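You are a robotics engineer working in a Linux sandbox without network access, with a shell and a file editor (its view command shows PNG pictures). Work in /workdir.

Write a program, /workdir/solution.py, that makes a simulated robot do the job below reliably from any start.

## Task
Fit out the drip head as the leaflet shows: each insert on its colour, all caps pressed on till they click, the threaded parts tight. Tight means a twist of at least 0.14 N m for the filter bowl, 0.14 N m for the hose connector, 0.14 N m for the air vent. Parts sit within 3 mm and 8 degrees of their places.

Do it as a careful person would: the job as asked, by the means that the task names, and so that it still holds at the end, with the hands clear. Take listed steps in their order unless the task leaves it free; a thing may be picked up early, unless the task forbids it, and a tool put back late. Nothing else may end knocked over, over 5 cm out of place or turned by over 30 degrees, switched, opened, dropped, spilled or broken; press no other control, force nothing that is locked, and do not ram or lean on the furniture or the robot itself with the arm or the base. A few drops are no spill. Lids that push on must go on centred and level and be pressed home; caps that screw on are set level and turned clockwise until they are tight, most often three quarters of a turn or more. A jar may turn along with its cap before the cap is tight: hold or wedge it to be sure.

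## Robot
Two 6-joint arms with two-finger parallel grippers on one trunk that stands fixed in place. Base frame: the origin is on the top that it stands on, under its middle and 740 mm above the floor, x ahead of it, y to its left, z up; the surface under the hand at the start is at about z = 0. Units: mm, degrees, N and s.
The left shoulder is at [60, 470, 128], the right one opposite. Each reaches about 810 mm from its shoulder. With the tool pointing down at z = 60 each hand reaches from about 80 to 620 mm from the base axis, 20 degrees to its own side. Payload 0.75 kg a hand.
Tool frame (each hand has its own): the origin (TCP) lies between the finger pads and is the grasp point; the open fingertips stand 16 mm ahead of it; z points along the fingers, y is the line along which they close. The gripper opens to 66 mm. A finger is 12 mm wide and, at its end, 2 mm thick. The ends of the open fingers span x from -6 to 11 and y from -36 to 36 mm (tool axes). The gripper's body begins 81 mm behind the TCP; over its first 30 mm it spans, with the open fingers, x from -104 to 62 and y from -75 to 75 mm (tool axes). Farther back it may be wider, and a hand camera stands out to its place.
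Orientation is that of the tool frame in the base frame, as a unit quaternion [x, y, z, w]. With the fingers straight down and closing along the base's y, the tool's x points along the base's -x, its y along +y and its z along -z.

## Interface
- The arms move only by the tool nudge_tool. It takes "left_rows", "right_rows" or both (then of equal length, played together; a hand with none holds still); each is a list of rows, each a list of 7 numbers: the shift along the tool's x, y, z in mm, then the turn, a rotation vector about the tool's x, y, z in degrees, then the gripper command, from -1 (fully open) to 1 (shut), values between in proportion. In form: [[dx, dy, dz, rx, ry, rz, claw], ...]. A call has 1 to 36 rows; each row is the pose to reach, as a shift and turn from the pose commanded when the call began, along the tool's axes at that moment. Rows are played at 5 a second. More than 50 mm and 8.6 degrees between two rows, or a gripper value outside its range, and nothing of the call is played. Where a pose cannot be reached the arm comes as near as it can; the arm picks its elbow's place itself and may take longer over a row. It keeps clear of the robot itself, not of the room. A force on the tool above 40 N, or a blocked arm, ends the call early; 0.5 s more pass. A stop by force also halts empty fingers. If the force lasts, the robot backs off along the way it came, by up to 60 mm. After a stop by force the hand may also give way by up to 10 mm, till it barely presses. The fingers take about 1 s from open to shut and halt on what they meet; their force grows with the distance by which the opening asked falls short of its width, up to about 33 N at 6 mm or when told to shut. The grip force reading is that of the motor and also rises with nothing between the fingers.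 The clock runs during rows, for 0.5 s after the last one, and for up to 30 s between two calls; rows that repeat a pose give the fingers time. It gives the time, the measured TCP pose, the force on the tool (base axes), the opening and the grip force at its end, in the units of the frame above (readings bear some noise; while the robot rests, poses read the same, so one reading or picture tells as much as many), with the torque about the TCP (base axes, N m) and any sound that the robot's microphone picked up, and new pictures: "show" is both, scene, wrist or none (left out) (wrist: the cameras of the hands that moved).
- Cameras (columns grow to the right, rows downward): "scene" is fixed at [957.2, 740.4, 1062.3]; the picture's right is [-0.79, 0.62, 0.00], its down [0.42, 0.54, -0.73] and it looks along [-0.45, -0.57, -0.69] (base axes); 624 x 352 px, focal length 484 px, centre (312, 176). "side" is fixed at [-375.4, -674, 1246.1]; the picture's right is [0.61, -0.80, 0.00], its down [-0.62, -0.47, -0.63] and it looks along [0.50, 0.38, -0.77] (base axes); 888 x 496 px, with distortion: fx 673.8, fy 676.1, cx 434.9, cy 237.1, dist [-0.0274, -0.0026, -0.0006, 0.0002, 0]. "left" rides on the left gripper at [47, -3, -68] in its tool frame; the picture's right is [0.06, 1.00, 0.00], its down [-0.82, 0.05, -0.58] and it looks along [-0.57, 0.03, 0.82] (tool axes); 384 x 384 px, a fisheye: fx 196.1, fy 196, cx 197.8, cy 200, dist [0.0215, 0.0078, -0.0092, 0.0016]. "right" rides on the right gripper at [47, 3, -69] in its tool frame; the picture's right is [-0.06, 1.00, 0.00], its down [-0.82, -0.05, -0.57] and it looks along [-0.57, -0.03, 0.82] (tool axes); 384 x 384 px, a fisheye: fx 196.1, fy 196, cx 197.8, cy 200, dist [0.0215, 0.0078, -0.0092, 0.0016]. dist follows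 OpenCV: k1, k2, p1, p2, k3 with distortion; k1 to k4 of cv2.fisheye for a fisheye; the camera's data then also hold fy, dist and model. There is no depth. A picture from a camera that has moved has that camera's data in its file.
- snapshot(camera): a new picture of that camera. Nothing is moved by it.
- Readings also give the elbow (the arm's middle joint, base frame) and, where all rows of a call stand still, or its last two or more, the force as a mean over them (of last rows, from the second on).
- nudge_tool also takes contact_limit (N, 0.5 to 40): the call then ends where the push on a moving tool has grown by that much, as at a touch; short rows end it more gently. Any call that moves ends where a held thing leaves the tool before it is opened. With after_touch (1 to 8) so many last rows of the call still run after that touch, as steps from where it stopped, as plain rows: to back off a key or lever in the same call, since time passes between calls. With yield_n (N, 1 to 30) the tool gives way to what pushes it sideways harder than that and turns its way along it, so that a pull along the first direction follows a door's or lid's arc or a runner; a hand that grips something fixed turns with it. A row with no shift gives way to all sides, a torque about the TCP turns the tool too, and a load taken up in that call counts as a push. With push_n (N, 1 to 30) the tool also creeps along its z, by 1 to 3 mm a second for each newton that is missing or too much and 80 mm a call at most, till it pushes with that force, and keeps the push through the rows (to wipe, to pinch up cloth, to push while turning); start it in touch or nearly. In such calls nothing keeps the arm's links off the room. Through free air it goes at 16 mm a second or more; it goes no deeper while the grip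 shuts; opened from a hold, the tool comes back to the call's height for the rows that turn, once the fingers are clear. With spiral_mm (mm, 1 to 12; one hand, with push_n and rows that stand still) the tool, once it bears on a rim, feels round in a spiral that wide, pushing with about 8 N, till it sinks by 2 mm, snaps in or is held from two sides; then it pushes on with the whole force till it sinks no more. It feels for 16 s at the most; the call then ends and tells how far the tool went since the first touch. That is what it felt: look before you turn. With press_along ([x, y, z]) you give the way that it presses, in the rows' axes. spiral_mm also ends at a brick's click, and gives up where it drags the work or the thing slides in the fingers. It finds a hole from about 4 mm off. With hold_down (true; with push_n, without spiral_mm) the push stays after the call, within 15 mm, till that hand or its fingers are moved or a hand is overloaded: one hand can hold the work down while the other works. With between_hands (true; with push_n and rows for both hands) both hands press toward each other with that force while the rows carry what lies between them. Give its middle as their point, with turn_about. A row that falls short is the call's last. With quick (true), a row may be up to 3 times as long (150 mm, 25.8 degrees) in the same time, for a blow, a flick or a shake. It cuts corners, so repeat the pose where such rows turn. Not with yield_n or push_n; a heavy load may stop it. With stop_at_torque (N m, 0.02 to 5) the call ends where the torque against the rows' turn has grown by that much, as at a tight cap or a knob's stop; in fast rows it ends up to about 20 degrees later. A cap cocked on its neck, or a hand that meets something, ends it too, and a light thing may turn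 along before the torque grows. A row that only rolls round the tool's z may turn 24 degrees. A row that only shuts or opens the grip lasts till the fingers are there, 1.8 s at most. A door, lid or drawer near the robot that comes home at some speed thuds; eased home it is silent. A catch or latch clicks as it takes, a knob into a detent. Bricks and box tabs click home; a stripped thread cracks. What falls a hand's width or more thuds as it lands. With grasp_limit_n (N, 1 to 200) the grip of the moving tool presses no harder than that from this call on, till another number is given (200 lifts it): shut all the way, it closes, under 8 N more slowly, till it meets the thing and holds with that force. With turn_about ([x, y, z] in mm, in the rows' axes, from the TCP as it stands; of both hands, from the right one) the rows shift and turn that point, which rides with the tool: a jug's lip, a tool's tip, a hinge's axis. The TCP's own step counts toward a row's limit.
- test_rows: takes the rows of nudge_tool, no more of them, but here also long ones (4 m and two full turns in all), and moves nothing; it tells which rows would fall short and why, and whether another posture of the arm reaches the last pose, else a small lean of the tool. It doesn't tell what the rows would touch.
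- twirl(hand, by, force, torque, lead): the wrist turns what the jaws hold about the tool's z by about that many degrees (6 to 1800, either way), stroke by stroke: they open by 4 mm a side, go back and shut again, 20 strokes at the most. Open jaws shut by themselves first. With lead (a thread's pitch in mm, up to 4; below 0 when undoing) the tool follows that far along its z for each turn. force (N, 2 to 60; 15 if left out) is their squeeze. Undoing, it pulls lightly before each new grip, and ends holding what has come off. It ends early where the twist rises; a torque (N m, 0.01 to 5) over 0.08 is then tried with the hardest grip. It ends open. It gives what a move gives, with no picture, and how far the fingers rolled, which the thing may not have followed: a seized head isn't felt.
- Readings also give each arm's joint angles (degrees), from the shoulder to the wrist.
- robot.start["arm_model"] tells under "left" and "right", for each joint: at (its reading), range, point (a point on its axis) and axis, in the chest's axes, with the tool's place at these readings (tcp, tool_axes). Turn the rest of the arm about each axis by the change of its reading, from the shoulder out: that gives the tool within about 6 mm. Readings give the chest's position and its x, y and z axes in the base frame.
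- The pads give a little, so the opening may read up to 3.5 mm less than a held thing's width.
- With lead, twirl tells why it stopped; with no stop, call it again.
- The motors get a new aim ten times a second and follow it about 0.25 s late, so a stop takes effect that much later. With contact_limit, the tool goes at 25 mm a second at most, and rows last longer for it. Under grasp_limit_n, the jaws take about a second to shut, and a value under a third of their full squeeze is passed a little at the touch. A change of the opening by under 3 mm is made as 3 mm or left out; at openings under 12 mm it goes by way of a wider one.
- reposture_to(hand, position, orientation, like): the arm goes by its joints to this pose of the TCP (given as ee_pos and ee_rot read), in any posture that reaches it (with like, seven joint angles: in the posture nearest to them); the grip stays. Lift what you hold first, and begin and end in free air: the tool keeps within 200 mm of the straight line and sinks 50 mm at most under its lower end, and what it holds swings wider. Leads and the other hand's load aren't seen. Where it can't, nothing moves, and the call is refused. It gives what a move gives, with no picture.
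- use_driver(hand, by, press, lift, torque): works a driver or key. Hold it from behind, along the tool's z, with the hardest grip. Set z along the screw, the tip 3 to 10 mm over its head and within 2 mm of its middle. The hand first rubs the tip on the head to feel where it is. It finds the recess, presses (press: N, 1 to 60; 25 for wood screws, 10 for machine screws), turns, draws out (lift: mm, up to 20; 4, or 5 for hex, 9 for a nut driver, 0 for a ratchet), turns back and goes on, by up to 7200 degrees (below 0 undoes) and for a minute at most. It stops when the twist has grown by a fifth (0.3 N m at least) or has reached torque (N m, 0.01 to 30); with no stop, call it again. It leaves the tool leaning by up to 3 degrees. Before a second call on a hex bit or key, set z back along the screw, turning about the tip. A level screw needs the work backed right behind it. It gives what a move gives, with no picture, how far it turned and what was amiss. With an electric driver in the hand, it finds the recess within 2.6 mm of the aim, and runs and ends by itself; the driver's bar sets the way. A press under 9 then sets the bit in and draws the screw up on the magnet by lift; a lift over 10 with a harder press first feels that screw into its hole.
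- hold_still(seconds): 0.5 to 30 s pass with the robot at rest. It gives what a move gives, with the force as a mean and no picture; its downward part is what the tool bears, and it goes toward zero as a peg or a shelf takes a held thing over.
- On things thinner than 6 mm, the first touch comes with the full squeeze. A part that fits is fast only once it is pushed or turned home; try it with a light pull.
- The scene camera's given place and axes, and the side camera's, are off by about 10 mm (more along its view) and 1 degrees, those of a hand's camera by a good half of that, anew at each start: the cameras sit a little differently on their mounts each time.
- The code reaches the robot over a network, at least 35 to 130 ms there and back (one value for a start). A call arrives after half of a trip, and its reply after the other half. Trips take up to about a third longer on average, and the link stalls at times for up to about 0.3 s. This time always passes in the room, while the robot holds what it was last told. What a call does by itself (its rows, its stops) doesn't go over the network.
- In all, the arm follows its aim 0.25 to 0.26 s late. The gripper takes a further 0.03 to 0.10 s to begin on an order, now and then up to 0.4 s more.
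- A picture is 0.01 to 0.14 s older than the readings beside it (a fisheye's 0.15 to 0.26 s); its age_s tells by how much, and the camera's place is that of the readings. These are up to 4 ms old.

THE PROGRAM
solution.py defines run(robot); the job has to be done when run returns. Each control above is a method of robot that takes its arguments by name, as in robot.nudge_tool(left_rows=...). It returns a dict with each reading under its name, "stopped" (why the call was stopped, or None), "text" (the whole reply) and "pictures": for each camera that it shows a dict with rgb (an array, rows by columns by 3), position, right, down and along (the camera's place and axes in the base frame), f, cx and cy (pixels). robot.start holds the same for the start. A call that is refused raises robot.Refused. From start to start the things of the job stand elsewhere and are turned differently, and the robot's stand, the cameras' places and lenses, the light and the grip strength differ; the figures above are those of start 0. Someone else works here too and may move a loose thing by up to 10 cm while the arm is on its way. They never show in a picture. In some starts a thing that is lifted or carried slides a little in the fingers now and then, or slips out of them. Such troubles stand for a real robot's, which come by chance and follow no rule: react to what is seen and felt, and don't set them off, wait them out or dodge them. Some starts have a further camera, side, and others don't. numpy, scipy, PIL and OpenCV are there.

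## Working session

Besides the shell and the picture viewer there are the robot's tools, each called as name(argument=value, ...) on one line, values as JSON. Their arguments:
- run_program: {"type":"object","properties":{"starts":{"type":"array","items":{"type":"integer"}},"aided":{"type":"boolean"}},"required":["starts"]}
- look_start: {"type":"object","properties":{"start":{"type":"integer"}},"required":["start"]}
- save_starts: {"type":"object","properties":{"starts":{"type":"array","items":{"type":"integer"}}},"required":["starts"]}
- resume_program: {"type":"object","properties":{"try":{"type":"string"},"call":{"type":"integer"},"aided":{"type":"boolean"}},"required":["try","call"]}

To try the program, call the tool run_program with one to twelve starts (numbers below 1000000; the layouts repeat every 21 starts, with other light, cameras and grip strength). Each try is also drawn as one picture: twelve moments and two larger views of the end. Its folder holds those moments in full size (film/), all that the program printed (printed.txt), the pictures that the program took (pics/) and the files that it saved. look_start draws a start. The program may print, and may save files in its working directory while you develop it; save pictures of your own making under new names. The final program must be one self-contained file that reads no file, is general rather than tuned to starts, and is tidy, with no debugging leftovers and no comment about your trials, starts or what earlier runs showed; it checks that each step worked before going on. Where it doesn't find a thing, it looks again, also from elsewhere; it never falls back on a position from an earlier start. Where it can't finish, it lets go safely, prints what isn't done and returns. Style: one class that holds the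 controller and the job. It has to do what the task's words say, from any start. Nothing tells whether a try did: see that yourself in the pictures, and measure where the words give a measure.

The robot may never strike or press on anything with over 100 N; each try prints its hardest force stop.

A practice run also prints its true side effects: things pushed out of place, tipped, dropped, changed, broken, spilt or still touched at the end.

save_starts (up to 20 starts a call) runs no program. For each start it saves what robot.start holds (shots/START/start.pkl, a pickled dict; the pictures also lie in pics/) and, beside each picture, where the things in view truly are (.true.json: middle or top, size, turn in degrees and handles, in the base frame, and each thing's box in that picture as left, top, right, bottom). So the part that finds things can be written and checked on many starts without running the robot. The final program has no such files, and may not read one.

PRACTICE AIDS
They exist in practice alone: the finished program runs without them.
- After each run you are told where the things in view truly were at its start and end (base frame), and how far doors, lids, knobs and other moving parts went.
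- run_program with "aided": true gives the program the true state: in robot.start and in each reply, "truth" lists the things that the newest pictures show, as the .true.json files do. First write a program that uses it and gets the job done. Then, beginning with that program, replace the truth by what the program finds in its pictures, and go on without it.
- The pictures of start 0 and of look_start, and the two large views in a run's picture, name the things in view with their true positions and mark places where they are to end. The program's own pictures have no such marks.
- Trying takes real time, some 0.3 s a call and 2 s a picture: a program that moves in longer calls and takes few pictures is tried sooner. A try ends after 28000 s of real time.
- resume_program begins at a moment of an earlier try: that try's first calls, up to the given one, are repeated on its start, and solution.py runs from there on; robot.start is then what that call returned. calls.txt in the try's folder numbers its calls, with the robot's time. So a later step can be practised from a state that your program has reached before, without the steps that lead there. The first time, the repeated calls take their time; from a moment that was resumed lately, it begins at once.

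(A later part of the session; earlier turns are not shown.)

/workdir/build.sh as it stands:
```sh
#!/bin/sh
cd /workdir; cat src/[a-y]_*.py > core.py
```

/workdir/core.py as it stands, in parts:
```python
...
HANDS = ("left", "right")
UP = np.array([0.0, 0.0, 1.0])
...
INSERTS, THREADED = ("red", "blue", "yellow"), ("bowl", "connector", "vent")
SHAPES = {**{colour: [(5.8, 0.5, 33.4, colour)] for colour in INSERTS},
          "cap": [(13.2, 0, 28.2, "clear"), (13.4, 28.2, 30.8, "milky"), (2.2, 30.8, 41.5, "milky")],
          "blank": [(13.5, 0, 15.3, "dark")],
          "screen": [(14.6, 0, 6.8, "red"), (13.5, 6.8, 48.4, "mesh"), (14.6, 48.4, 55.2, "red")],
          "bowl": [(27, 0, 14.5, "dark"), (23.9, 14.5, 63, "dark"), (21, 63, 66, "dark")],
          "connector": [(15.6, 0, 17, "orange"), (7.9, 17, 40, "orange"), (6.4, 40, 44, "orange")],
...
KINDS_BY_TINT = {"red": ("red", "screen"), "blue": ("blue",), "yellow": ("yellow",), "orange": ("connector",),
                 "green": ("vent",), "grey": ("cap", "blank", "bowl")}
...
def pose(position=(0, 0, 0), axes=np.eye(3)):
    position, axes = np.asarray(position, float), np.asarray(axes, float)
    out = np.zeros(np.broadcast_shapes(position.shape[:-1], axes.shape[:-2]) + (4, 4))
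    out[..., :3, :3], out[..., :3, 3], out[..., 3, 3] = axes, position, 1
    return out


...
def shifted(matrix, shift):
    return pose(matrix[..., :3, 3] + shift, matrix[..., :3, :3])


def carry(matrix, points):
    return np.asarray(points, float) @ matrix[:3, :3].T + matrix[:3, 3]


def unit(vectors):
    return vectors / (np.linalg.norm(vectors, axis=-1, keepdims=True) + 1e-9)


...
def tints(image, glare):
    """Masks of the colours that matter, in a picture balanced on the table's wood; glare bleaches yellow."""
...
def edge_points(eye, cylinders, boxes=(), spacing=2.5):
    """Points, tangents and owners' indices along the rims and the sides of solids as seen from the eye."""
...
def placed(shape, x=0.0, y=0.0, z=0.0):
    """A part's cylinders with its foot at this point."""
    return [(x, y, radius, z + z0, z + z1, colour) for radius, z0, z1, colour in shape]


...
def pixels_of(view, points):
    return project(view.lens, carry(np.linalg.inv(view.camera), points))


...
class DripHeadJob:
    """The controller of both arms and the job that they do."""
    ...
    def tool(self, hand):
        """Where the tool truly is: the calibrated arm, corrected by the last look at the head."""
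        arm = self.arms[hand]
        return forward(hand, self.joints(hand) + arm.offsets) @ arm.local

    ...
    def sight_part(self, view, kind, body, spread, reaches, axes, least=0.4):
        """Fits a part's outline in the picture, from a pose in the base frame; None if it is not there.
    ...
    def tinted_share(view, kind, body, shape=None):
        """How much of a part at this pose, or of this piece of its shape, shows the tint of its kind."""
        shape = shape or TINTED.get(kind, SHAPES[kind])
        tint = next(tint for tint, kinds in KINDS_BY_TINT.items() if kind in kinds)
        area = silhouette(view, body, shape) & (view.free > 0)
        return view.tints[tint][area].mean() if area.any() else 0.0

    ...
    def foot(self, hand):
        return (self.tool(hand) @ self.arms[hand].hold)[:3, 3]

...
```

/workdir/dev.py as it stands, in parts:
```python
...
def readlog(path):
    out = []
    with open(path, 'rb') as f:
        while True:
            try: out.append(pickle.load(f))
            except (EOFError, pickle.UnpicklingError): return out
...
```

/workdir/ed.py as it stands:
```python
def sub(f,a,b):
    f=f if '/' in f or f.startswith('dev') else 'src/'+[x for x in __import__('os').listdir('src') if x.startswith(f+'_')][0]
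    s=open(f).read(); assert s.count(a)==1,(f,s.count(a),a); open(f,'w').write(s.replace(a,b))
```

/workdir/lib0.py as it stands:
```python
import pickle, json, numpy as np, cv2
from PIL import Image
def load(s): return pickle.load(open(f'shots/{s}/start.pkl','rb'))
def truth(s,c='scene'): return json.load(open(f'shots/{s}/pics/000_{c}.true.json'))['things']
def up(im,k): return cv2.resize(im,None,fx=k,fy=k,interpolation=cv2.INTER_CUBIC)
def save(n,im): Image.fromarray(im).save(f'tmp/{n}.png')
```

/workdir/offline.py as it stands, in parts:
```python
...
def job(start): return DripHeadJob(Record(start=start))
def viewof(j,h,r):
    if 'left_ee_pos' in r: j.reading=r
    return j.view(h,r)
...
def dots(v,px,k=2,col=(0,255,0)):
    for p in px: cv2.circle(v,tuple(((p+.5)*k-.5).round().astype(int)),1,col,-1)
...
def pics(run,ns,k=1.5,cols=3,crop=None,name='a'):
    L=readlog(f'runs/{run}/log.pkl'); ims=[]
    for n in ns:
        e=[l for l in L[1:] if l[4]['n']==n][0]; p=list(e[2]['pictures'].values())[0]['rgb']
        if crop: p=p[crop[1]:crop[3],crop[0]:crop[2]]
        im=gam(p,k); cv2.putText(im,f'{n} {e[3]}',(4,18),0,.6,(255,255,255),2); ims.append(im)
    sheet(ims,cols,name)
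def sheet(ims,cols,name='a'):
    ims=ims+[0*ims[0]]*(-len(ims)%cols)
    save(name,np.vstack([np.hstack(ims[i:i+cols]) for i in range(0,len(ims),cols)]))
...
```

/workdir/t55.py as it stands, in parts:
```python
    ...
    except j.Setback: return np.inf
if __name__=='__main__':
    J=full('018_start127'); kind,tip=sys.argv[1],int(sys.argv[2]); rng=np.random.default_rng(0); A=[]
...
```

```bash
cd /workdir && python3 -c "
from offline import *
pics('019_start220',[146,147,150,151,154,189],k=2,cols=3,crop=(90,100,310,330))"; awk -F'[[ ]' '$2>=180 && $2<=196' runs/019_start229/dev.txt | cut -c1-175
```

```text
[180 t361]   released [('blue flow', [358.0, -45.0, 55.0], 0, [38.0, 72.0]), ('clear out', [358.0, -45.0, 67.0], 0, [46.0, 88.0])]
[180 t361] checkpoint 180 
[180 t361] ===== cap (28, 75)
[180 t361] plan cap [489.23  29.97  16.55] tip 0 left slant 24 cost 2.2 direct
[182 t369]   locate True [489.65  32.16   1.42] moved [-3.56  3.89  1.42]
[183 t371]   locate True [488.82  33.15   2.36] moved [-0.83  0.99  0.94]
[184 t373]   desc z 24.3 err [ 0.68  1.32 -0.08] tilt 0.4 F [4.9, -3.3, 5.4] M [0.19, 0.3, 0.03]
[186 t376]   hold [11.02 -0.   31.55] [-0.4 -0. ] d [-0.44 -0.    0.07] (68, 0.65) w 25.9
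[187 t378]   head (167, 0.63) [-0.55 -0.   -0.42  0.13 -0.   -0.01]
[187 t378]   hold [11.08 -0.06 31.57] [-0.39 -0.  ] d [ 0.06 -0.06  0.03] (78, 0.75) w 25.9
[188 t380]   desc z 60.8 err [ 0.34 -0.11  0.77] tilt 0.0 F [1.8, -2.5, 5.6] M [0.23, 0.27, 0.0]
[189 t381]   desc z 57.2 err [ 1.09 -2.85  8.21] tilt 1.0 F [3.7, -6.8, 11.6] M [0.35, 0.15, 0.0]
[190 t383]   head (180, 0.67) [-0.73 -0.3   0.83  0.12  0.04 -0.  ]
[190 t383]   hold [13.4   0.01 30.07] [-0.47  0.  ] d [ 2.32  0.07 -1.5 ] (97, 0.8) w 25.9
[191 t385]   desc z 59.9 err [-0.19  0.53 -0.14] tilt 0.2 F [0.9, -4.0, 6.1] M [0.33, 0.17, 0.01]
[192 t386]   desc z 55.2 err [ 0.71 -1.38  6.2 ] tilt 0.4 F [0.2, -2.0, 10.7] M [0.41, 0.26, -0.01]
[193 t388]   head (170, 0.64) [-0.66 -0.23  0.27  0.08  0.   -0.01]
[193 t388]   hold [14.96 -0.06 29.18] [-0.54  0.  ] d [ 1.56 -0.07 -0.89] (85, 0.68) w 25.9
[194 t390]   desc z 60.2 err [0.27 0.11 0.2 ] tilt 0.1 F [2.4, -3.8, 6.4] M [0.32, 0.1, -0.03]
[195 t391]   desc z 57.2 err [ 1.79 -2.2   8.22] tilt 0.9 F [2.0, -0.7, 11.8] M [0.32, 0.4, 0.03]
[196 t393]   head (174, 0.64) [-0.81 -0.07  0.36  0.06  0.03 -0.  ]
[196 t393]   hold [15.94 -0.14 28.57] [-0.58  0.  ] d [ 0.98 -0.08 -0.61] (98, 0.77) w 25.9
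```

View /workdir/tmp/a.png

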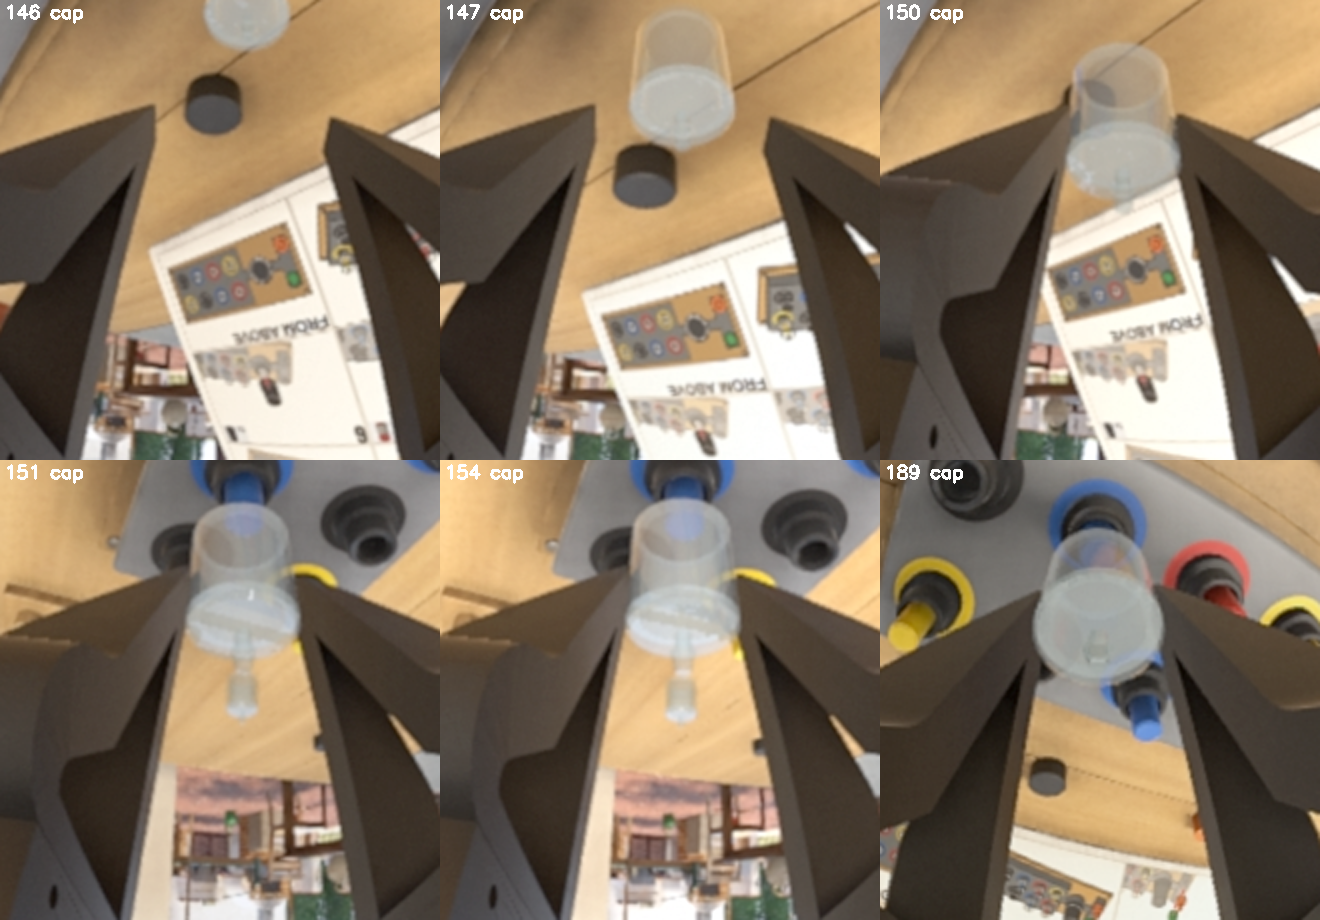

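```bash
cd /workdir && cat > t62.py <<'E'
"""dataset: held part over the head, camera in the head frame, true centre"""
from offline import *
import re,sys
NAME={'cap':'clear','blank':'blank','red':'red','blue':'blue','yellow':'yellow','screen':'filter s','bowl':'filter b'}
rows=[]
for d in sorted(sum([glob.glob(f'runs/{r}_start*') for r in sys.argv[1:]],[])):
    L=readlog(d+'/log.pkl'); j=job(L[0][2]); E={l[4]['n']:l for l in L[1:]}
    bowl=[t for l in L[1:][::-1] for t in (l[2].get('truth') or []) if t['name'].startswith('filter b') and t['centre'][2]==71][:1]
    if not bowl: continue
    H=np.array([round(bowl[0]['centre'][0],-1),round(bowl[0]['centre'][1]-143.2,-1),0]); lines=open(d+'/dev.txt').read().split('\n')
    for i,(a,b) in enumerate(zip(lines,lines[1:])):
        if '  head ' in a and '  hold ' in b:
            n=int(a[1:].split()[0]); l=E[n]; kind=l[3]
            if kind not in NAME or n+1 not in E: continue
            v=[np.array(x.split(),float) for x in re.findall(r'\[([-\d. ]+)\]',b.split('hold')[1])]; hand=[h for h in HANDS if h+'_rows' in l[1]][0]
            j.reading=l[2]; st=E[n+1][4]; j.arms[hand].__dict__.update(st[hand]); T=np.linalg.inv(st['head'])@j.tool(hand)
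            ax=np.r_[v[1],-np.sqrt(1-v[1]@v[1])]; half={'cap':21,'blank':8,'screen':28,'bowl':33}.get(kind,17); est=carry(T,v[0]+half*ax)
            tr=[t for t in l[2].get('truth') or [] if t['name'].startswith(NAME[kind]) and np.linalg.norm(t['centre']-H-est)<9]
            if not tr or hand not in l[2]['pictures']: continue
            y=unit(np.cross(ax,(1,0,0))); hold=pose(v[0],np.c_[np.cross(y,ax),y,ax])
            w=j.view(hand,l[2]); rows.append(Record(run=d[5:],n=n,kind=kind,hand=hand,tool=T,hold=hold,half=half,true=tr[0]['centre']-H,t=tr[0],
               view=Record(lens={k:x for k,x in w.lens.items() if k!='rgb'},image=w.image.astype(np.float16),beyond_hand=w.beyond_hand.astype(np.uint8),camera=np.linalg.inv(st['head'])@w.camera)))
pickle.dump(rows,open('tmp/held.pkl','wb')); print(len(rows)); print([r.t for r in rows[:40:5]])
E
python3 t62.py 019 018 017 015 | cut -c1-1500
```

```text
553
[{'name': 'blue flow insert', 'centre': [302.0, -97.0, 91.0], 'size': [12.0, 12.0, 34.0], 'yaw': 15.0, 'tilt': 0, 'foot_top_z': [74.0, 108.0]}, {'name': 'red flow insert', 'centre': [360.0, 5.0, 88.0], 'size': [12.0, 12.0, 34.0], 'yaw': -138.0, 'tilt': 1, 'foot_top_z': [71.0, 105.0]}, {'name': 'clear outlet cap', 'centre': [359.0, -44.0, 101.0], 'size': [27.0, 27.0, 42.0], 'yaw': 72.0, 'tilt': 1, 'foot_top_z': [80.0, 122.0]}, {'name': 'filter screen', 'centre': [330.0, 73.0, 112.0], 'size': [29.0, 29.0, 55.0], 'yaw': -15.0, 'tilt': 0, 'foot_top_z': [85.0, 140.0]}, {'name': 'yellow flow insert', 'centre': [358.0, -144.0, 91.0], 'size': [12.0, 12.0, 34.0], 'yaw': -170.0, 'tilt': 1, 'foot_top_z': [74.0, 108.0]}, {'name': 'clear outlet cap', 'centre': [302.0, 4.0, 112.0], 'size': [27.0, 27.0, 42.0], 'yaw': -54.0, 'tilt': 1, 'foot_top_z': [90.0, 133.0]}, {'name': 'blanking cap',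 'centre': [356.0, -96.0, 80.0], 'size': [27.0, 27.0, 16.0], 'yaw': 150.0, 'tilt': 0, 'foot_top_z': [71.0, 88.0]}, {'name': 'yellow flow insert', 'centre': [253.0, -96.0, 90.0], 'size': [12.0, 12.0, 34.0], 'yaw': 155.0, 'tilt': 1, 'foot_top_z': [73.0, 107.0]}]
```

```bash
cd /workdir && cat > t63.py <<'E'
from offline import *
import core,sys
from multiprocessing import Pool
R=pickle.load(open('tmp/held.pkl','rb')); J=DripHeadJob.__new__(DripHeadJob)
for r in R: r.view.image=r.view.image.astype(np.float32); r.view.beyond_hand=r.view.beyond_hand.astype(np.float32); r.slant=np.degrees(np.arcsin(-r.hold[0,2])); b=r.tool@r.hold; r.body=shifted(b,r.true-carry(b,r.half*UP))
def free(a):
    i,shape=a; r=R[i]; core.SHAPES[r.kind]=[(*c[:3],r.kind if r.kind in INSERTS else c[3]) for c in shape]
    f=J.sight_part(r.view,r.kind,r.body,(3,3,3,.7,1.5,.01),(4,3,2,2,2),r.tool[:3,:3],.2)
    if not f: return [np.nan]*6
    X=unit(r.tool[:3,0]*(1,1,0)); e=carry(f.pose,r.half*UP)-r.true; foot=f.pose[:3,3]-r.body[:3,3]
    return [e@X,e@np.cross(X,UP),e[2],foot@X,f.count,f.share]
def ev(kinds,shape,show=True):
    I=[i for i,r in enumerate(R) if r.kind in kinds and r.t['tilt']<10]
    with Pool(2) as p: A=np.array(p.map(free,[(i,shape) for i in I]))
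    S=np.array([R[i].slant for i in I]); print(shape)
    for lo,hi in((-30,-6),(-6,6),(6,18),(18,50)):
        k=(S>lo)&(S<=hi)&np.isfinite(A[:,0])
        if k.any(): print('   ',lo,hi,k.sum(),'mean',A[k].mean(0),'sd',A[k,:4].std(0))
if __name__=='__main__':
    ev(('cap',),SHAPES['cap']); ev(INSERTS,SHAPES['red']); ev(('blank',),SHAPES['blank']); ev(('screen',),SHAPES['screen']); ev(('bowl',),SHAPES['bowl'])
    ims=[]
    for r in [r for r in R if r.kind=='cap' and r.slant>20][::4][:4]+[r for r in R if r.kind=='cap' and abs(r.slant)<5][::40][:4]:
        c=pixels_of(r.view,carry(r.body,21*UP)); x0,y0=(c-45).round().astype(int); k=4
        im=cv2.resize(np.clip((r.view.image[y0:y0+90,x0:x0+90]-130)*1.8+130,0,255).astype(np.uint8),None,fx=k,fy=k,interpolation=cv2.INTER_CUBIC)
        eye=carry(np.linalg.inv(r.body),r.view.camera[:3,3]); P=edge_points(eye,placed(SHAPES['cap']),spacing=3)[0]
        dots(im,pixels_of(r.view,carry(r.body,P))-(x0,y0),k,(255,0,0)); ims.append(im)
    sheet(ims,4)
E
python3 t63.py
```

```text
[(13.2, 0, 28.2, 'clear'), (13.4, 28.2, 30.8, 'milky'), (2.2, 30.8, 41.5, 'milky')]
    -30 -6 21 mean [-0.33  0.16 -0.45 -0.32 54.57  0.77] sd [0.38 0.36 1.13 0.37]
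    -6 6 139 mean [-0.36  0.23  0.21 -0.41 56.9   0.67] sd [0.81 0.32 1.77 0.78]
    6 18 26 mean [ 0.66  0.26  1.65  0.63 63.08  0.67] sd [0.91 0.28 1.19 0.9 ]
    18 50 32 mean [ 1.71 -0.02  2.1   1.71 76.03  0.67] sd [1.01 0.38 0.67 1.06]
[(5.8, 0.5, 33.4, 'red')]
    -30 -6 11 mean [ 0.05  0.19  0.12  0.04 17.27  0.87] sd [0.46 0.43 0.55 0.47]
    -6 6 155 mean [-0.39  0.19  0.45 -0.37 23.58  0.74] sd [0.46 0.35 0.55 0.48]
    6 18 16 mean [-0.58  0.29  0.71 -0.56 33.19  0.81] sd [0.7  0.22 0.52 0.7 ]
    18 50 4 mean [-0.36  0.15  0.76 -0.4  37.25  0.76] sd [0.66 0.16 0.45 0.7 ]
[(13.5, 0, 15.3, 'dark')]
    -30 -6 9 mean [-0.32 -0.07  0.86 -0.31 34.56  0.71] sd [0.34 0.19 0.89 0.35]
    -6 6 56 mean [-0.44  0.09  0.43 -0.44 36.43  0.75] sd [0.37 0.33 0.49 0.37]
    6 18 3 mean [-0.82 -0.25  0.71 -0.85 39.67  0.84] sd [0.21 0.17 0.22 0.21]
[(14.6, 0, 6.8, 'red'), (13.5, 6.8, 48.4, 'mesh'), (14.6, 48.4, 55.2, 'red')]
    -30 -6 4 mean [-0.05  0.4   0.63  0.05 73.5   0.56] sd [0.26 0.22 0.06 0.27]
    -6 6 26 mean [ -0.01  -0.2    1.53  -0.03 112.31   0.68] sd [0.24 0.27 0.46 0.23]
    6 18 3 mean [  0.36   0.15   2.43   0.34 131.67   0.75] sd [0.05 0.37 0.38 0.1 ]
[(27, 0, 14.5, 'dark'), (23.9, 14.5, 63, 'dark'), (21, 63, 66, 'dark')]
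    -6 6 34 mean [ -0.52   0.23  -0.35  -0.72 116.94   0.69] sd [0.57 0.43 0.48 0.58]
```

View /workdir/tmp/a.png

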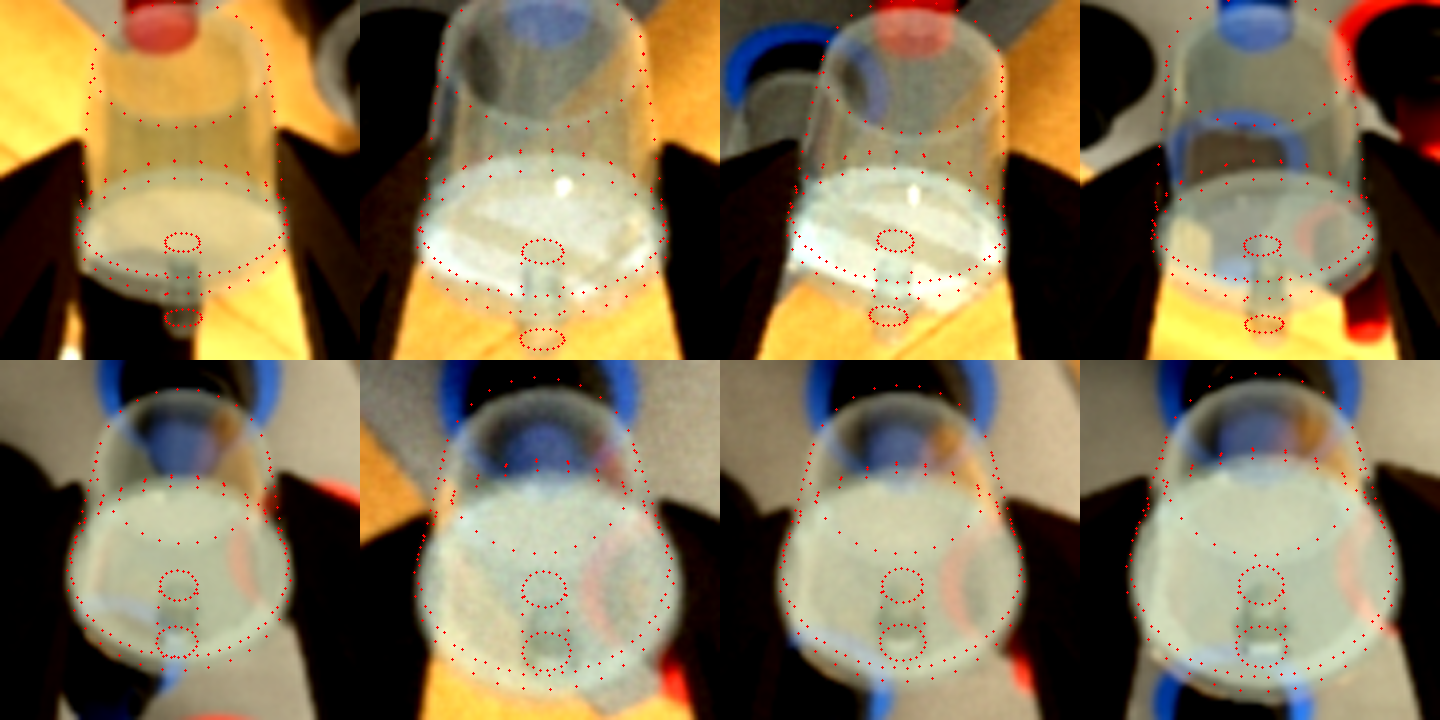

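```bash
cd /workdir && cat > t64.py <<'E'
from t63 import *
def tied(a):
    i,shape=a; r=R[i]; core.SHAPES[r.kind]=shape
    b=shifted(r.body,-.4*unit(r.tool[:3,0]*(1,1,0))+.3*UP)
    f=J.sight_part(r.view,r.kind,b,(.3,.3,.1,.7,1,.01),(3,2,2),np.eye(3),0)
    return f.share if f else 0
def mk(x): x=[round(float(v),2) for v in x]; return [(x[0],x[1],x[2],'clear'),(x[3],x[2],x[4],'milky'),(x[5],x[4],x[6],'milky')]
I=[i for i,r in enumerate(R) if r.kind=='cap' and r.t['tilt']<10 and (abs(r.slant)>6 or i%2)]
def score(x):
    with Pool(2) as p: return np.mean(p.map(tied,[(i,mk(x)) for i in I]))
x=np.array([13.2,0,30.2,13.4,32.8,2.2,42.5]); best=score(x); print(score([13.2,0,28.2,13.4,30.8,2.2,41.5]),best)
for st in(.6,.3):
    for k in range(7):
        for s in(1,-1):
            moved=False
            while True:
                y=x.copy(); y[k]+=s*st*(.5 if k in(0,3,5) else 1); v=score(y)
                if v<=best: break
                x,best,moved=y,v,True
            if moved: break
    print(mk(x),best,flush=True)
ev(('cap',),mk(x))
E
time python3 t64.py
```

```text
0.50187193224285 0.48559053499534355
[(13.5, 0.0, 29.0, 'clear'), (13.1, 29.0, 32.2, 'milky'), (2.2, 32.2, 42.5, 'milky')] 0.5519988645936932
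[(13.35, 0.0, 28.7, 'clear'), (13.25, 28.7, 31.9, 'milky'), (2.2, 31.9, 42.5, 'milky')] 0.5817261421455759
[(13.35, 0.0, 28.7, 'clear'), (13.25, 28.7, 31.9, 'milky'), (2.2, 31.9, 42.5, 'milky')]
    -30 -6 21 mean [-0.26  0.22 -0.76 -0.38 61.76  0.72] sd [0.36 0.34 1.23 0.45]
    -6 6 139 mean [-0.27  0.29  0.35 -0.58 66.2   0.65] sd [0.56 0.33 1.04 0.6 ]
    6 18 26 mean [ 0.18  0.26  0.68 -0.03 80.42  0.7 ] sd [0.48 0.28 0.6  0.47]
    18 50 32 mean [ 0.45 -0.01  0.76  0.44 88.75  0.7 ] sd [0.66 0.33 0.63 0.77]
real	0m27.639s
user	0m45.437s
sys	0m5.168s
```

```bash
cd /workdir && cat > t64.py <<'E'
from t63 import *
def tied(a):
    i,shape=a; r=R[i]; core.SHAPES[r.kind]=[(*c[:3],r.kind if r.kind in INSERTS else c[3]) for c in shape]
    b=shifted(r.body,-.4*unit(r.tool[:3,0]*(1,1,0))+.3*UP)
    f=J.sight_part(r.view,r.kind,b,(.3,.3,.1,.7,1,.01),(3,2,2),np.eye(3),0)
    return f.share if f else 0
def opt(kinds,x,mk,radial,steps=(.4,.2,.2)):
    I=[i for i,r in enumerate(R) if r.kind in kinds and r.t['tilt']<10]; m=lambda x:mk([round(float(v),2) for v in x])
    def score(x):
        with Pool(2) as p: return np.mean(p.map(tied,[(i,m(x)) for i in I]))
    x=np.array(x,float); best=score(x); print(kinds,best)
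    for st in steps:
        for k in range(len(x)):
            for s in(1,-1):
                moved=False
                while True:
                    y=x.copy(); y[k]+=s*st*(.5 if k in radial else 1); v=score(y)
                    if v<=best: break
                    x,best,moved=y,v,True
                if moved: break
    print(best); ev(kinds,m(x))
opt(('cap',),[13.35,0,28.7,13.35,31.9,2.2,42.5],lambda x:[(x[0],x[1],x[2],'clear'),(x[3],x[2],x[4],'milky'),(x[5],x[4],x[6],'milky')],(0,3,5))
opt(('screen',),[14.6,0,6.8,13.5,48.4,55.2],lambda x:[(x[0],x[1],x[2],'red'),(x[3],x[2],x[4],'mesh'),(x[0],x[4],x[5],'red')],(0,3))
opt(('blank',),[13.5,0,15.3],lambda x:[(*x,'dark')],(0,))
opt(INSERTS,[5.8,.5,33.4],lambda x:[(*x,'red')],(0,))
opt(('bowl',),[27,14.5,23.9,63,21,66],lambda x:[(x[0],0,x[1],'dark'),(x[2],x[1],x[3],'dark'),(x[4],x[3],x[5],'dark')],(0,2,4))
E
time python3 t64.py
```

```text
('cap',) 0.5783715862219314
0.586472980342044
[(13.35, 0.0, 28.5, 'clear'), (13.35, 28.5, 31.9, 'milky'), (2.2, 31.9, 42.5, 'milky')]
    -30 -6 21 mean [-0.36  0.16 -1.39 -0.45 61.    0.74] sd [0.38 0.32 1.16 0.45]
    -6 6 139 mean [-0.38  0.27  0.17 -0.62 66.98  0.65] sd [0.49 0.33 0.86 0.56]
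    6 18 26 mean [-0.04  0.26  0.45 -0.1  79.96  0.7 ] sd [0.44 0.29 0.6  0.42]
    18 50 32 mean [ 0.26 -0.01  0.67  0.45 88.25  0.7 ] sd [0.66 0.32 0.61 0.8 ]
('screen',) 0.5684472891799928
0.615608148085613
[(14.8, 0.4, 6.8, 'red'), (13.5, 6.8, 48.4, 'mesh'), (14.8, 48.4, 55.2, 'red')]
    -30 -6 4 mean [-0.21  0.32 -0.32  0.06 74.25  0.56] sd [0.24 0.24 0.04 0.47]
    -6 6 26 mean [ -0.37  -0.22   0.76  -0.28 112.69   0.67] sd [0.24 0.26 0.45 0.23]
    6 18 3 mean [  0.04   0.14   1.99   0.18 129.     0.73] sd [0.03 0.37 0.45 0.08]
('blank',) 0.643569304231874
0.6666364432344283
[(13.5, 0.6, 15.5, 'dark')]
    -30 -6 9 mean [-0.19 -0.08  0.93 -0.19 34.22  0.71] sd [0.34 0.17 0.86 0.34]
    -6 6 56 mean [-0.25  0.11  0.46 -0.25 36.5   0.76] sd [0.38 0.33 0.5  0.38]
    6 18 3 mean [-0.45 -0.23  0.8  -0.5  39.67  0.84] sd [0.28 0.15 0.2  0.27]
('red', 'blue', 'yellow') 0.5634399001083239
0.5634399001083239
[(5.8, 0.5, 33.4, 'red')]
    -30 -6 11 mean [ 0.05  0.19  0.12  0.04 17.27  0.87] sd [0.46 0.43 0.55 0.47]
    -6 6 155 mean [-0.39  0.19  0.45 -0.37 23.58  0.74] sd [0.46 0.35 0.55 0.48]
    6 18 16 mean [-0.58  0.29  0.71 -0.56 33.19  0.81] sd [0.7  0.22 0.52 0.7 ]
    18 50 4 mean [-0.36  0.15  0.76 -0.4  37.25  0.76] sd [0.66 0.16 0.45 0.7 ]
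('bowl',) 0.5807595571076916
0.6436767377951034
[(26.6, 0, 15.3, 'dark'), (23.7, 15.3, 63.0, 'dark'), (21.0, 63.0, 66.0, 'dark')]
    -6 6 34 mean [  0.08   0.19   0.33  -0.06 121.79   0.71] sd [0.56 0.43 0.47 0.56]
real	1m27.951s
user	2m22.781s
sys	0m19.427s
```

```bash
cd /workdir && python3 - <<'E'
from ed import sub
sub('a','[(13.2, 0, 28.2, "clear"), (13.4, 28.2, 30.8, "milky"), (2.2, 30.8, 41.5, "milky")]','[(13.35, 0, 28.5, "clear"), (13.35, 28.5, 31.9, "milky"), (2.2, 31.9, 42.5, "milky")]')
sub('a','[(14.6, 0, 6.8, "red"), (13.5, 6.8, 48.4, "mesh"), (14.6, 48.4, 55.2, "red")]','[(14.8, 0, 6.8, "red"), (13.5, 6.8, 48.4, "mesh"), (14.8, 48.4, 55.2, "red")]')
sub('a','[(27, 0, 14.5, "dark"), (23.9, 14.5, 63, "dark")','[(26.7, 0, 15.3, "dark"), (23.7, 15.3, 63, "dark")')
sub('a','[(13.4, 26, 31, "milky")]','[(13.4, 27, 32, "milky")]')
sub('g','1.2 * (trial > 1) * axis_turn','0.35 * trial * (trial > 1) * axis_turn')
E
./build.sh
for a in "210 118 124" "213 103 109" "220 79 85" "220 233 239" "212 235 246"; do set -- $a; echo "## $1"; awk -F'[[ ]' -v a=$2 -v b=$3 '$2>=a && $2<=b' runs/019_start$1/dev.txt | grep -v "released\|checkpoint\|seated" | cut -c1-175; done
python3 - <<'E'
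from offline import *
ims=[]
for run,ns in(('210',(120,121)),('213',(105,106)),('220',(81,82)),('220',(235,236,238)),('212',(237,239,242))):
    L=readlog(f'runs/019_start{run}/log.pkl')
    for n in ns:
        p=list([l for l in L[1:] if l[4]['n']==n][0][2]['pictures'].values())[0]['rgb'].copy(); cv2.putText(p,f'{run} {n}',(4,18),0,.6,(255,255,255),2); ims.append(p)
sheet(ims,4)
E
```

```text
## 210
[119 t240] ===== cap (-28, -25)
[119 t240] plan cap [442.35  -1.81  16.55] tip 0 right slant 24 cost 2.1 direct
[120 t242]   locate True [443.68  -2.24  -1.33] moved [ 1.4   1.69 -1.33]
[121 t245]   locate False [443.68  -2.24  -1.33] moved [0. 0. 0.]
[121 t245] SETBACK the cap part is no longer under the hand
[123 t248]   inspect [444.  -2.   0.] True [('cap', 443, -5, 17, 0, 0.6)]
[123 t248] plan cap [442.95  -5.23  16.55] tip 0 right slant 24 cost 3.2 direct
[124 t250]   locate True [442.97  -2.81  -0.32] moved [ 1.1   1.01 -0.32]
## 213
[104 t215] ===== red (28, 75)
[104 t215] plan red [  60.54 -317.64   16.45] tip 0 right slant -24 cost 13.7 direct
[105 t219]   locate True [  60.52 -314.61   -0.68] moved [-0.56 -1.26 -0.18]
[106 t221]   locate False [  60.52 -314.61   -0.68] moved [0. 0. 0.]
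[106 t221] SETBACK the red part is no longer under the hand
[108 t224]   inspect [  61. -315.    0.] True [('red', 61, -317, 16, 0, 0.8)]
[108 t224] plan red [  61.09 -316.55   16.45] tip 0 right slant -24 cost 13.8 direct
[109 t227]   locate True [  60.14 -314.46   -0.58] moved [-1.05 -1.09 -0.08]
## 220
[80 t170] ===== yellow (28, -75)
[80 t170] plan yellow [  58.76 -245.3    16.45] tip 0 right slant 0 cost 6.0 direct
[81 t174]   locate True [  57.08 -248.29   -0.28] moved [ 0.01 -1.36  0.22]
[82 t176]   locate False [  57.08 -248.29   -0.28] moved [0. 0. 0.]
[82 t176] SETBACK the yellow part is no longer under the hand
[84 t179]   inspect [  57. -248.    0.] True [('yellow', 57, -247, 16, 0, 1.0)]
[84 t179] plan yellow [  57.21 -247.08   16.45] tip 0 right slant 0 cost 6.7 direct
[85 t181]   locate True [  57.64 -248.22   -0.23] moved [1.49 0.77 0.27]
## 220
[234 t459] ===== cap (28, 25)
[234 t459] plan cap [  64.92 -312.56   16.55] tip 0 right slant -24 cost 4.4 direct
[235 t462]   locate True [  62.81 -308.88    1.05] moved [ 0.16 -0.1   1.05]
[236 t465]   locate False [  62.81 -308.88    1.05] moved [0. 0. 0.]
[236 t465] SETBACK the cap part is no longer under the hand
[238 t468]   inspect [  63. -309.    0.] True []
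[238 t468] plan cap [108.27 -40.79  16.55] tip 0 right slant 0 cost 0.2 direct
[239 t472]   locate True [107.58 -42.85  -0.01] moved [-0.4  -0.13 -0.01]
## 212
[235 t440] ===== bowl (0, 143.2)
[237 t448]   inspect [152. -55.  32.] True [('bowl', 158, -38, 32, 0, 1.5)]
[237 t448]   locate True [156.99 -39.17  -0.84] moved [-0.94 -1.38 -0.84]
[237 t448] plan bowl [156.99 -39.17  31.27] tip 0 left slant 0 cost 0.3 direct
[239 t458]   locate False [156.99 -39.17  -0.84] moved [0. 0. 0.]
[239 t458]   locate False [156.99 -39.17  -0.84] moved [0. 0. 0.]
[239 t458]   examine bowl False 0 -> 0 [-0.  0.  1.] False []
[239 t458] SETBACK the bowl part is not where it was seen
[242 t469]   inspect [157. -39.   0.] True []
[242 t469] plan bowl [208.28  15.07  32.11] tip 0 left slant 0 cost 0.4 direct
[244 t479]   locate True [205.57   9.42  -1.7 ] moved [-1.08  3.5  -1.7 ]
[245 t480]   locate True [205.53   9.38  -0.87] moved [-0.04 -0.04  0.83]
[246 t482]   desc z 51.4 err [ 0.6  -0.97  0.25] tilt 0.0 F [1.3, -2.9, 6.1] M [0.41, 0.22, 0.0]
```

View /workdir/tmp/a.png

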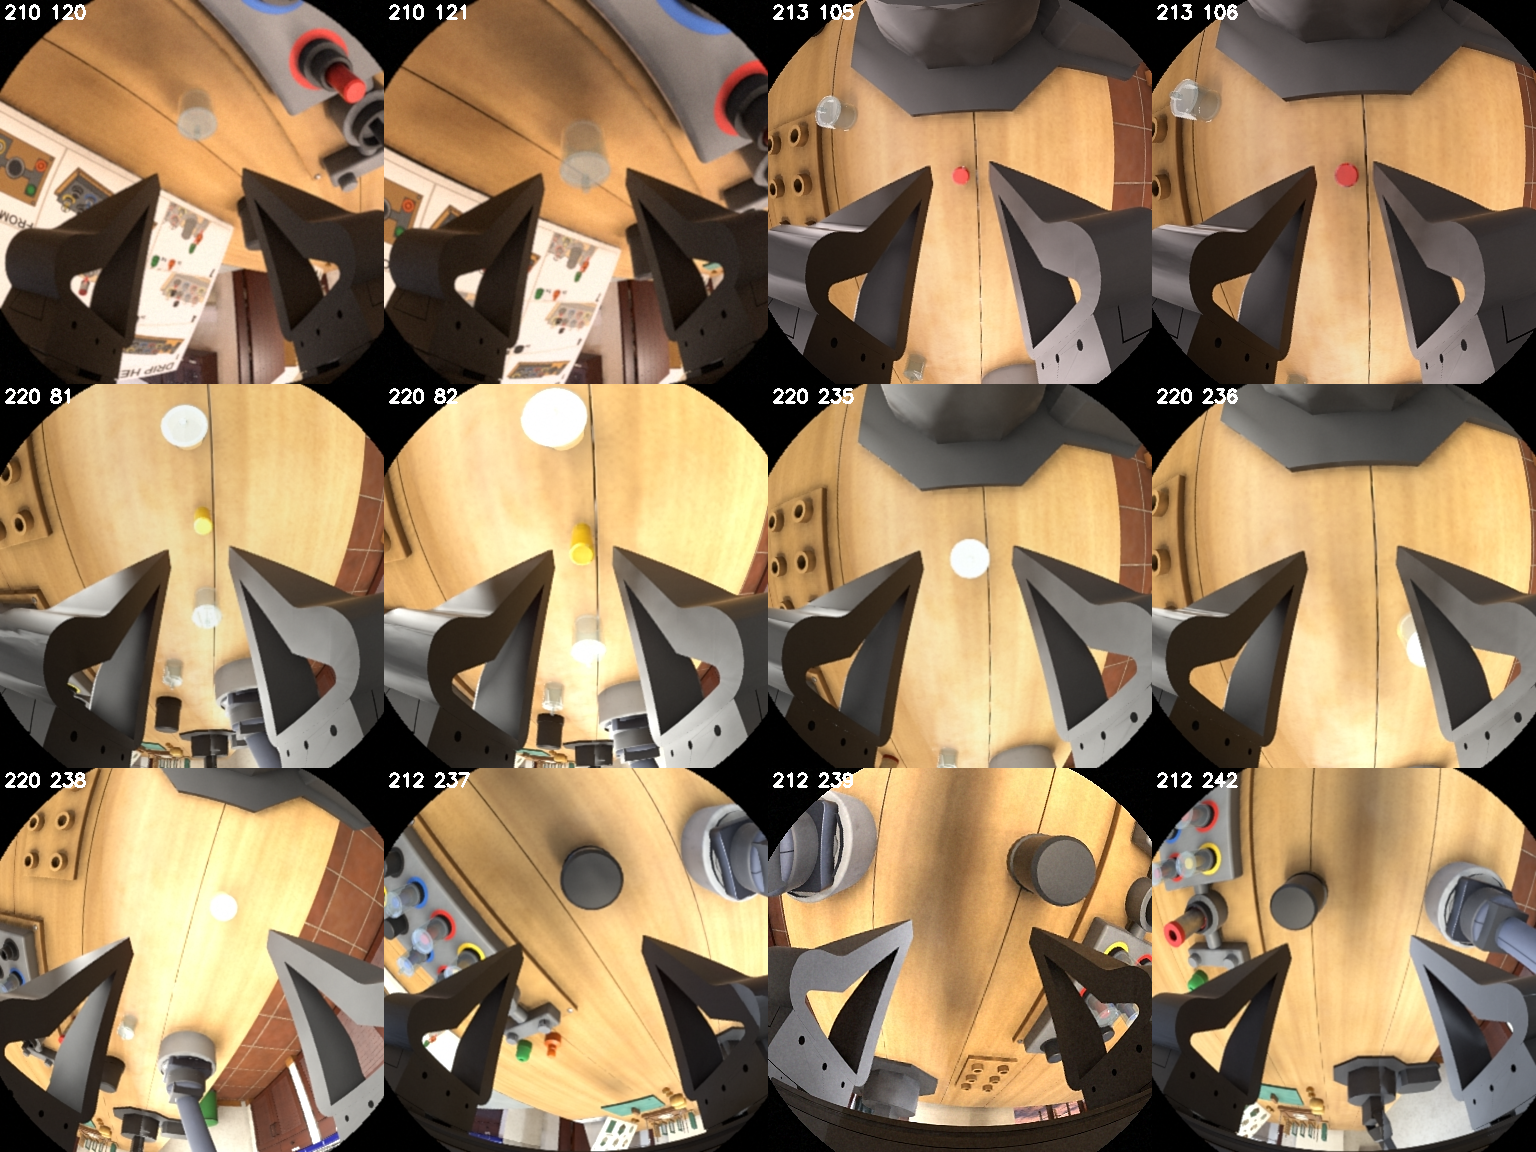

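```bash
cd /workdir && cat > t65.py <<'E'
from offline import *
import core
def st(j,l):
    for h in HANDS: j.arms[h].__dict__.update(l[4][h])
    j.head=l[4]['head']
ims=[]
for run,n,kind,p in(('210',121,'cap',(443.68,-2.24,-1.33)),('213',106,'red',(60.52,-314.61,-.68)),('220',82,'yellow',(57.08,-248.29,-.28))):
    L=readlog(f'runs/019_start{run}/log.pkl'); j=job(L[0][2]); l=[l for l in L[1:] if l[4]['n']==n][0]; st(j,l); v=viewof(j,'right',l[2])
    for reaches in((4,3,2,2),(8,6,4,3,2,2)):
        T=core.track; out=[]
        core.track=lambda *a,**k:(out.append(T(*a,**k)),out[-1])[1]
        f=j.sight_part(v,kind,pose(p),(4,4,1.2,.01,.01,.01),reaches,np.eye(3),0); core.track=T; f=out[-1]
        print(run,reaches,f.count,round(f.share,2),f.pose[:3,3]-p,'tint',j.tinted_share(v,kind,f.pose))
    c=pixels_of(v,carry(f.pose,21*UP)); x0,y0=(c-45).round().astype(int); k=4
    im=cv2.resize(np.clip(v.image[y0:y0+90,x0:x0+90],0,255).astype(np.uint8),None,fx=k,fy=k,interpolation=cv2.INTER_CUBIC)
    P=edge_points(carry(np.linalg.inv(f.pose),v.camera[:3,3]),placed(SHAPES[kind]),spacing=3)[0]; dots(im,pixels_of(v,carry(f.pose,P))-(x0,y0),k,(0,0,255)); ims.append(im)
    t=next(t for t,ks in KINDS_BY_TINT.items() if kind in ks); ims.append(np.repeat(up(v.tints[t][y0:y0+90,x0:x0+90].astype(np.uint8)*255,4)[...,None],3,2))
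sheet(ims,4)
E
python3 t65.py; grep "^\[30 \|^\[4[12] .*head \[" runs/019_start220/dev.txt | cut -c1-900;  awk -F'[[ ]' '$2>=288 && $2<=316' runs/019_start220/dev.txt | cut -c1-175
```

```text
210 (4, 3, 2, 2) 89 0.47 [-0.36  0.1   0.44] tint 0.8213639106819554
210 (8, 6, 4, 3, 2, 2) 91 0.48 [-0.38  0.13  0.42] tint 0.8205900060204696
213 (4, 3, 2, 2) 20 0.62 [ 0.17  0.14 -0.18] tint 0.993421052631579
213 (8, 6, 4, 3, 2, 2) 20 0.62 [ 0.09  0.25 -0.1 ] tint 0.9934354485776805
220 (4, 3, 2, 2) 25 0.3 [-0.62  0.23  0.29] tint 0.9157641395908543
220 (8, 6, 4, 3, 2, 2) 27 0.33 [-0.39  0.41 -0.04] tint 0.9406060606060606
[30 t78] survey left
[290 t563]   released [('blanking ', [358.0, -95.0, 54.0], 0, [46.0, 62.0])]
[290 t563] checkpoint 290 
[290 t563] ===== screen (0, 143.2)
[290 t563] survey right 12
[301 t587] survey left 12
[313 t615] plan screen [210.37  -3.27  27.6 ] tip 0 left slant 0 cost 0.1 direct
[314 t618]   locate True [209.97  -0.52  -1.72] moved [ 0.42 -0.35 -1.72]
[315 t619]   locate True [210.35  -0.7   -1.44] moved [ 0.38 -0.18  0.28]
[316 t621]   desc z 41.9 err [-0.  -0.7 -0.7] tilt 0.2 F [0.7, -3.1, 5.9] M [0.29, 0.17, -0.04]
```

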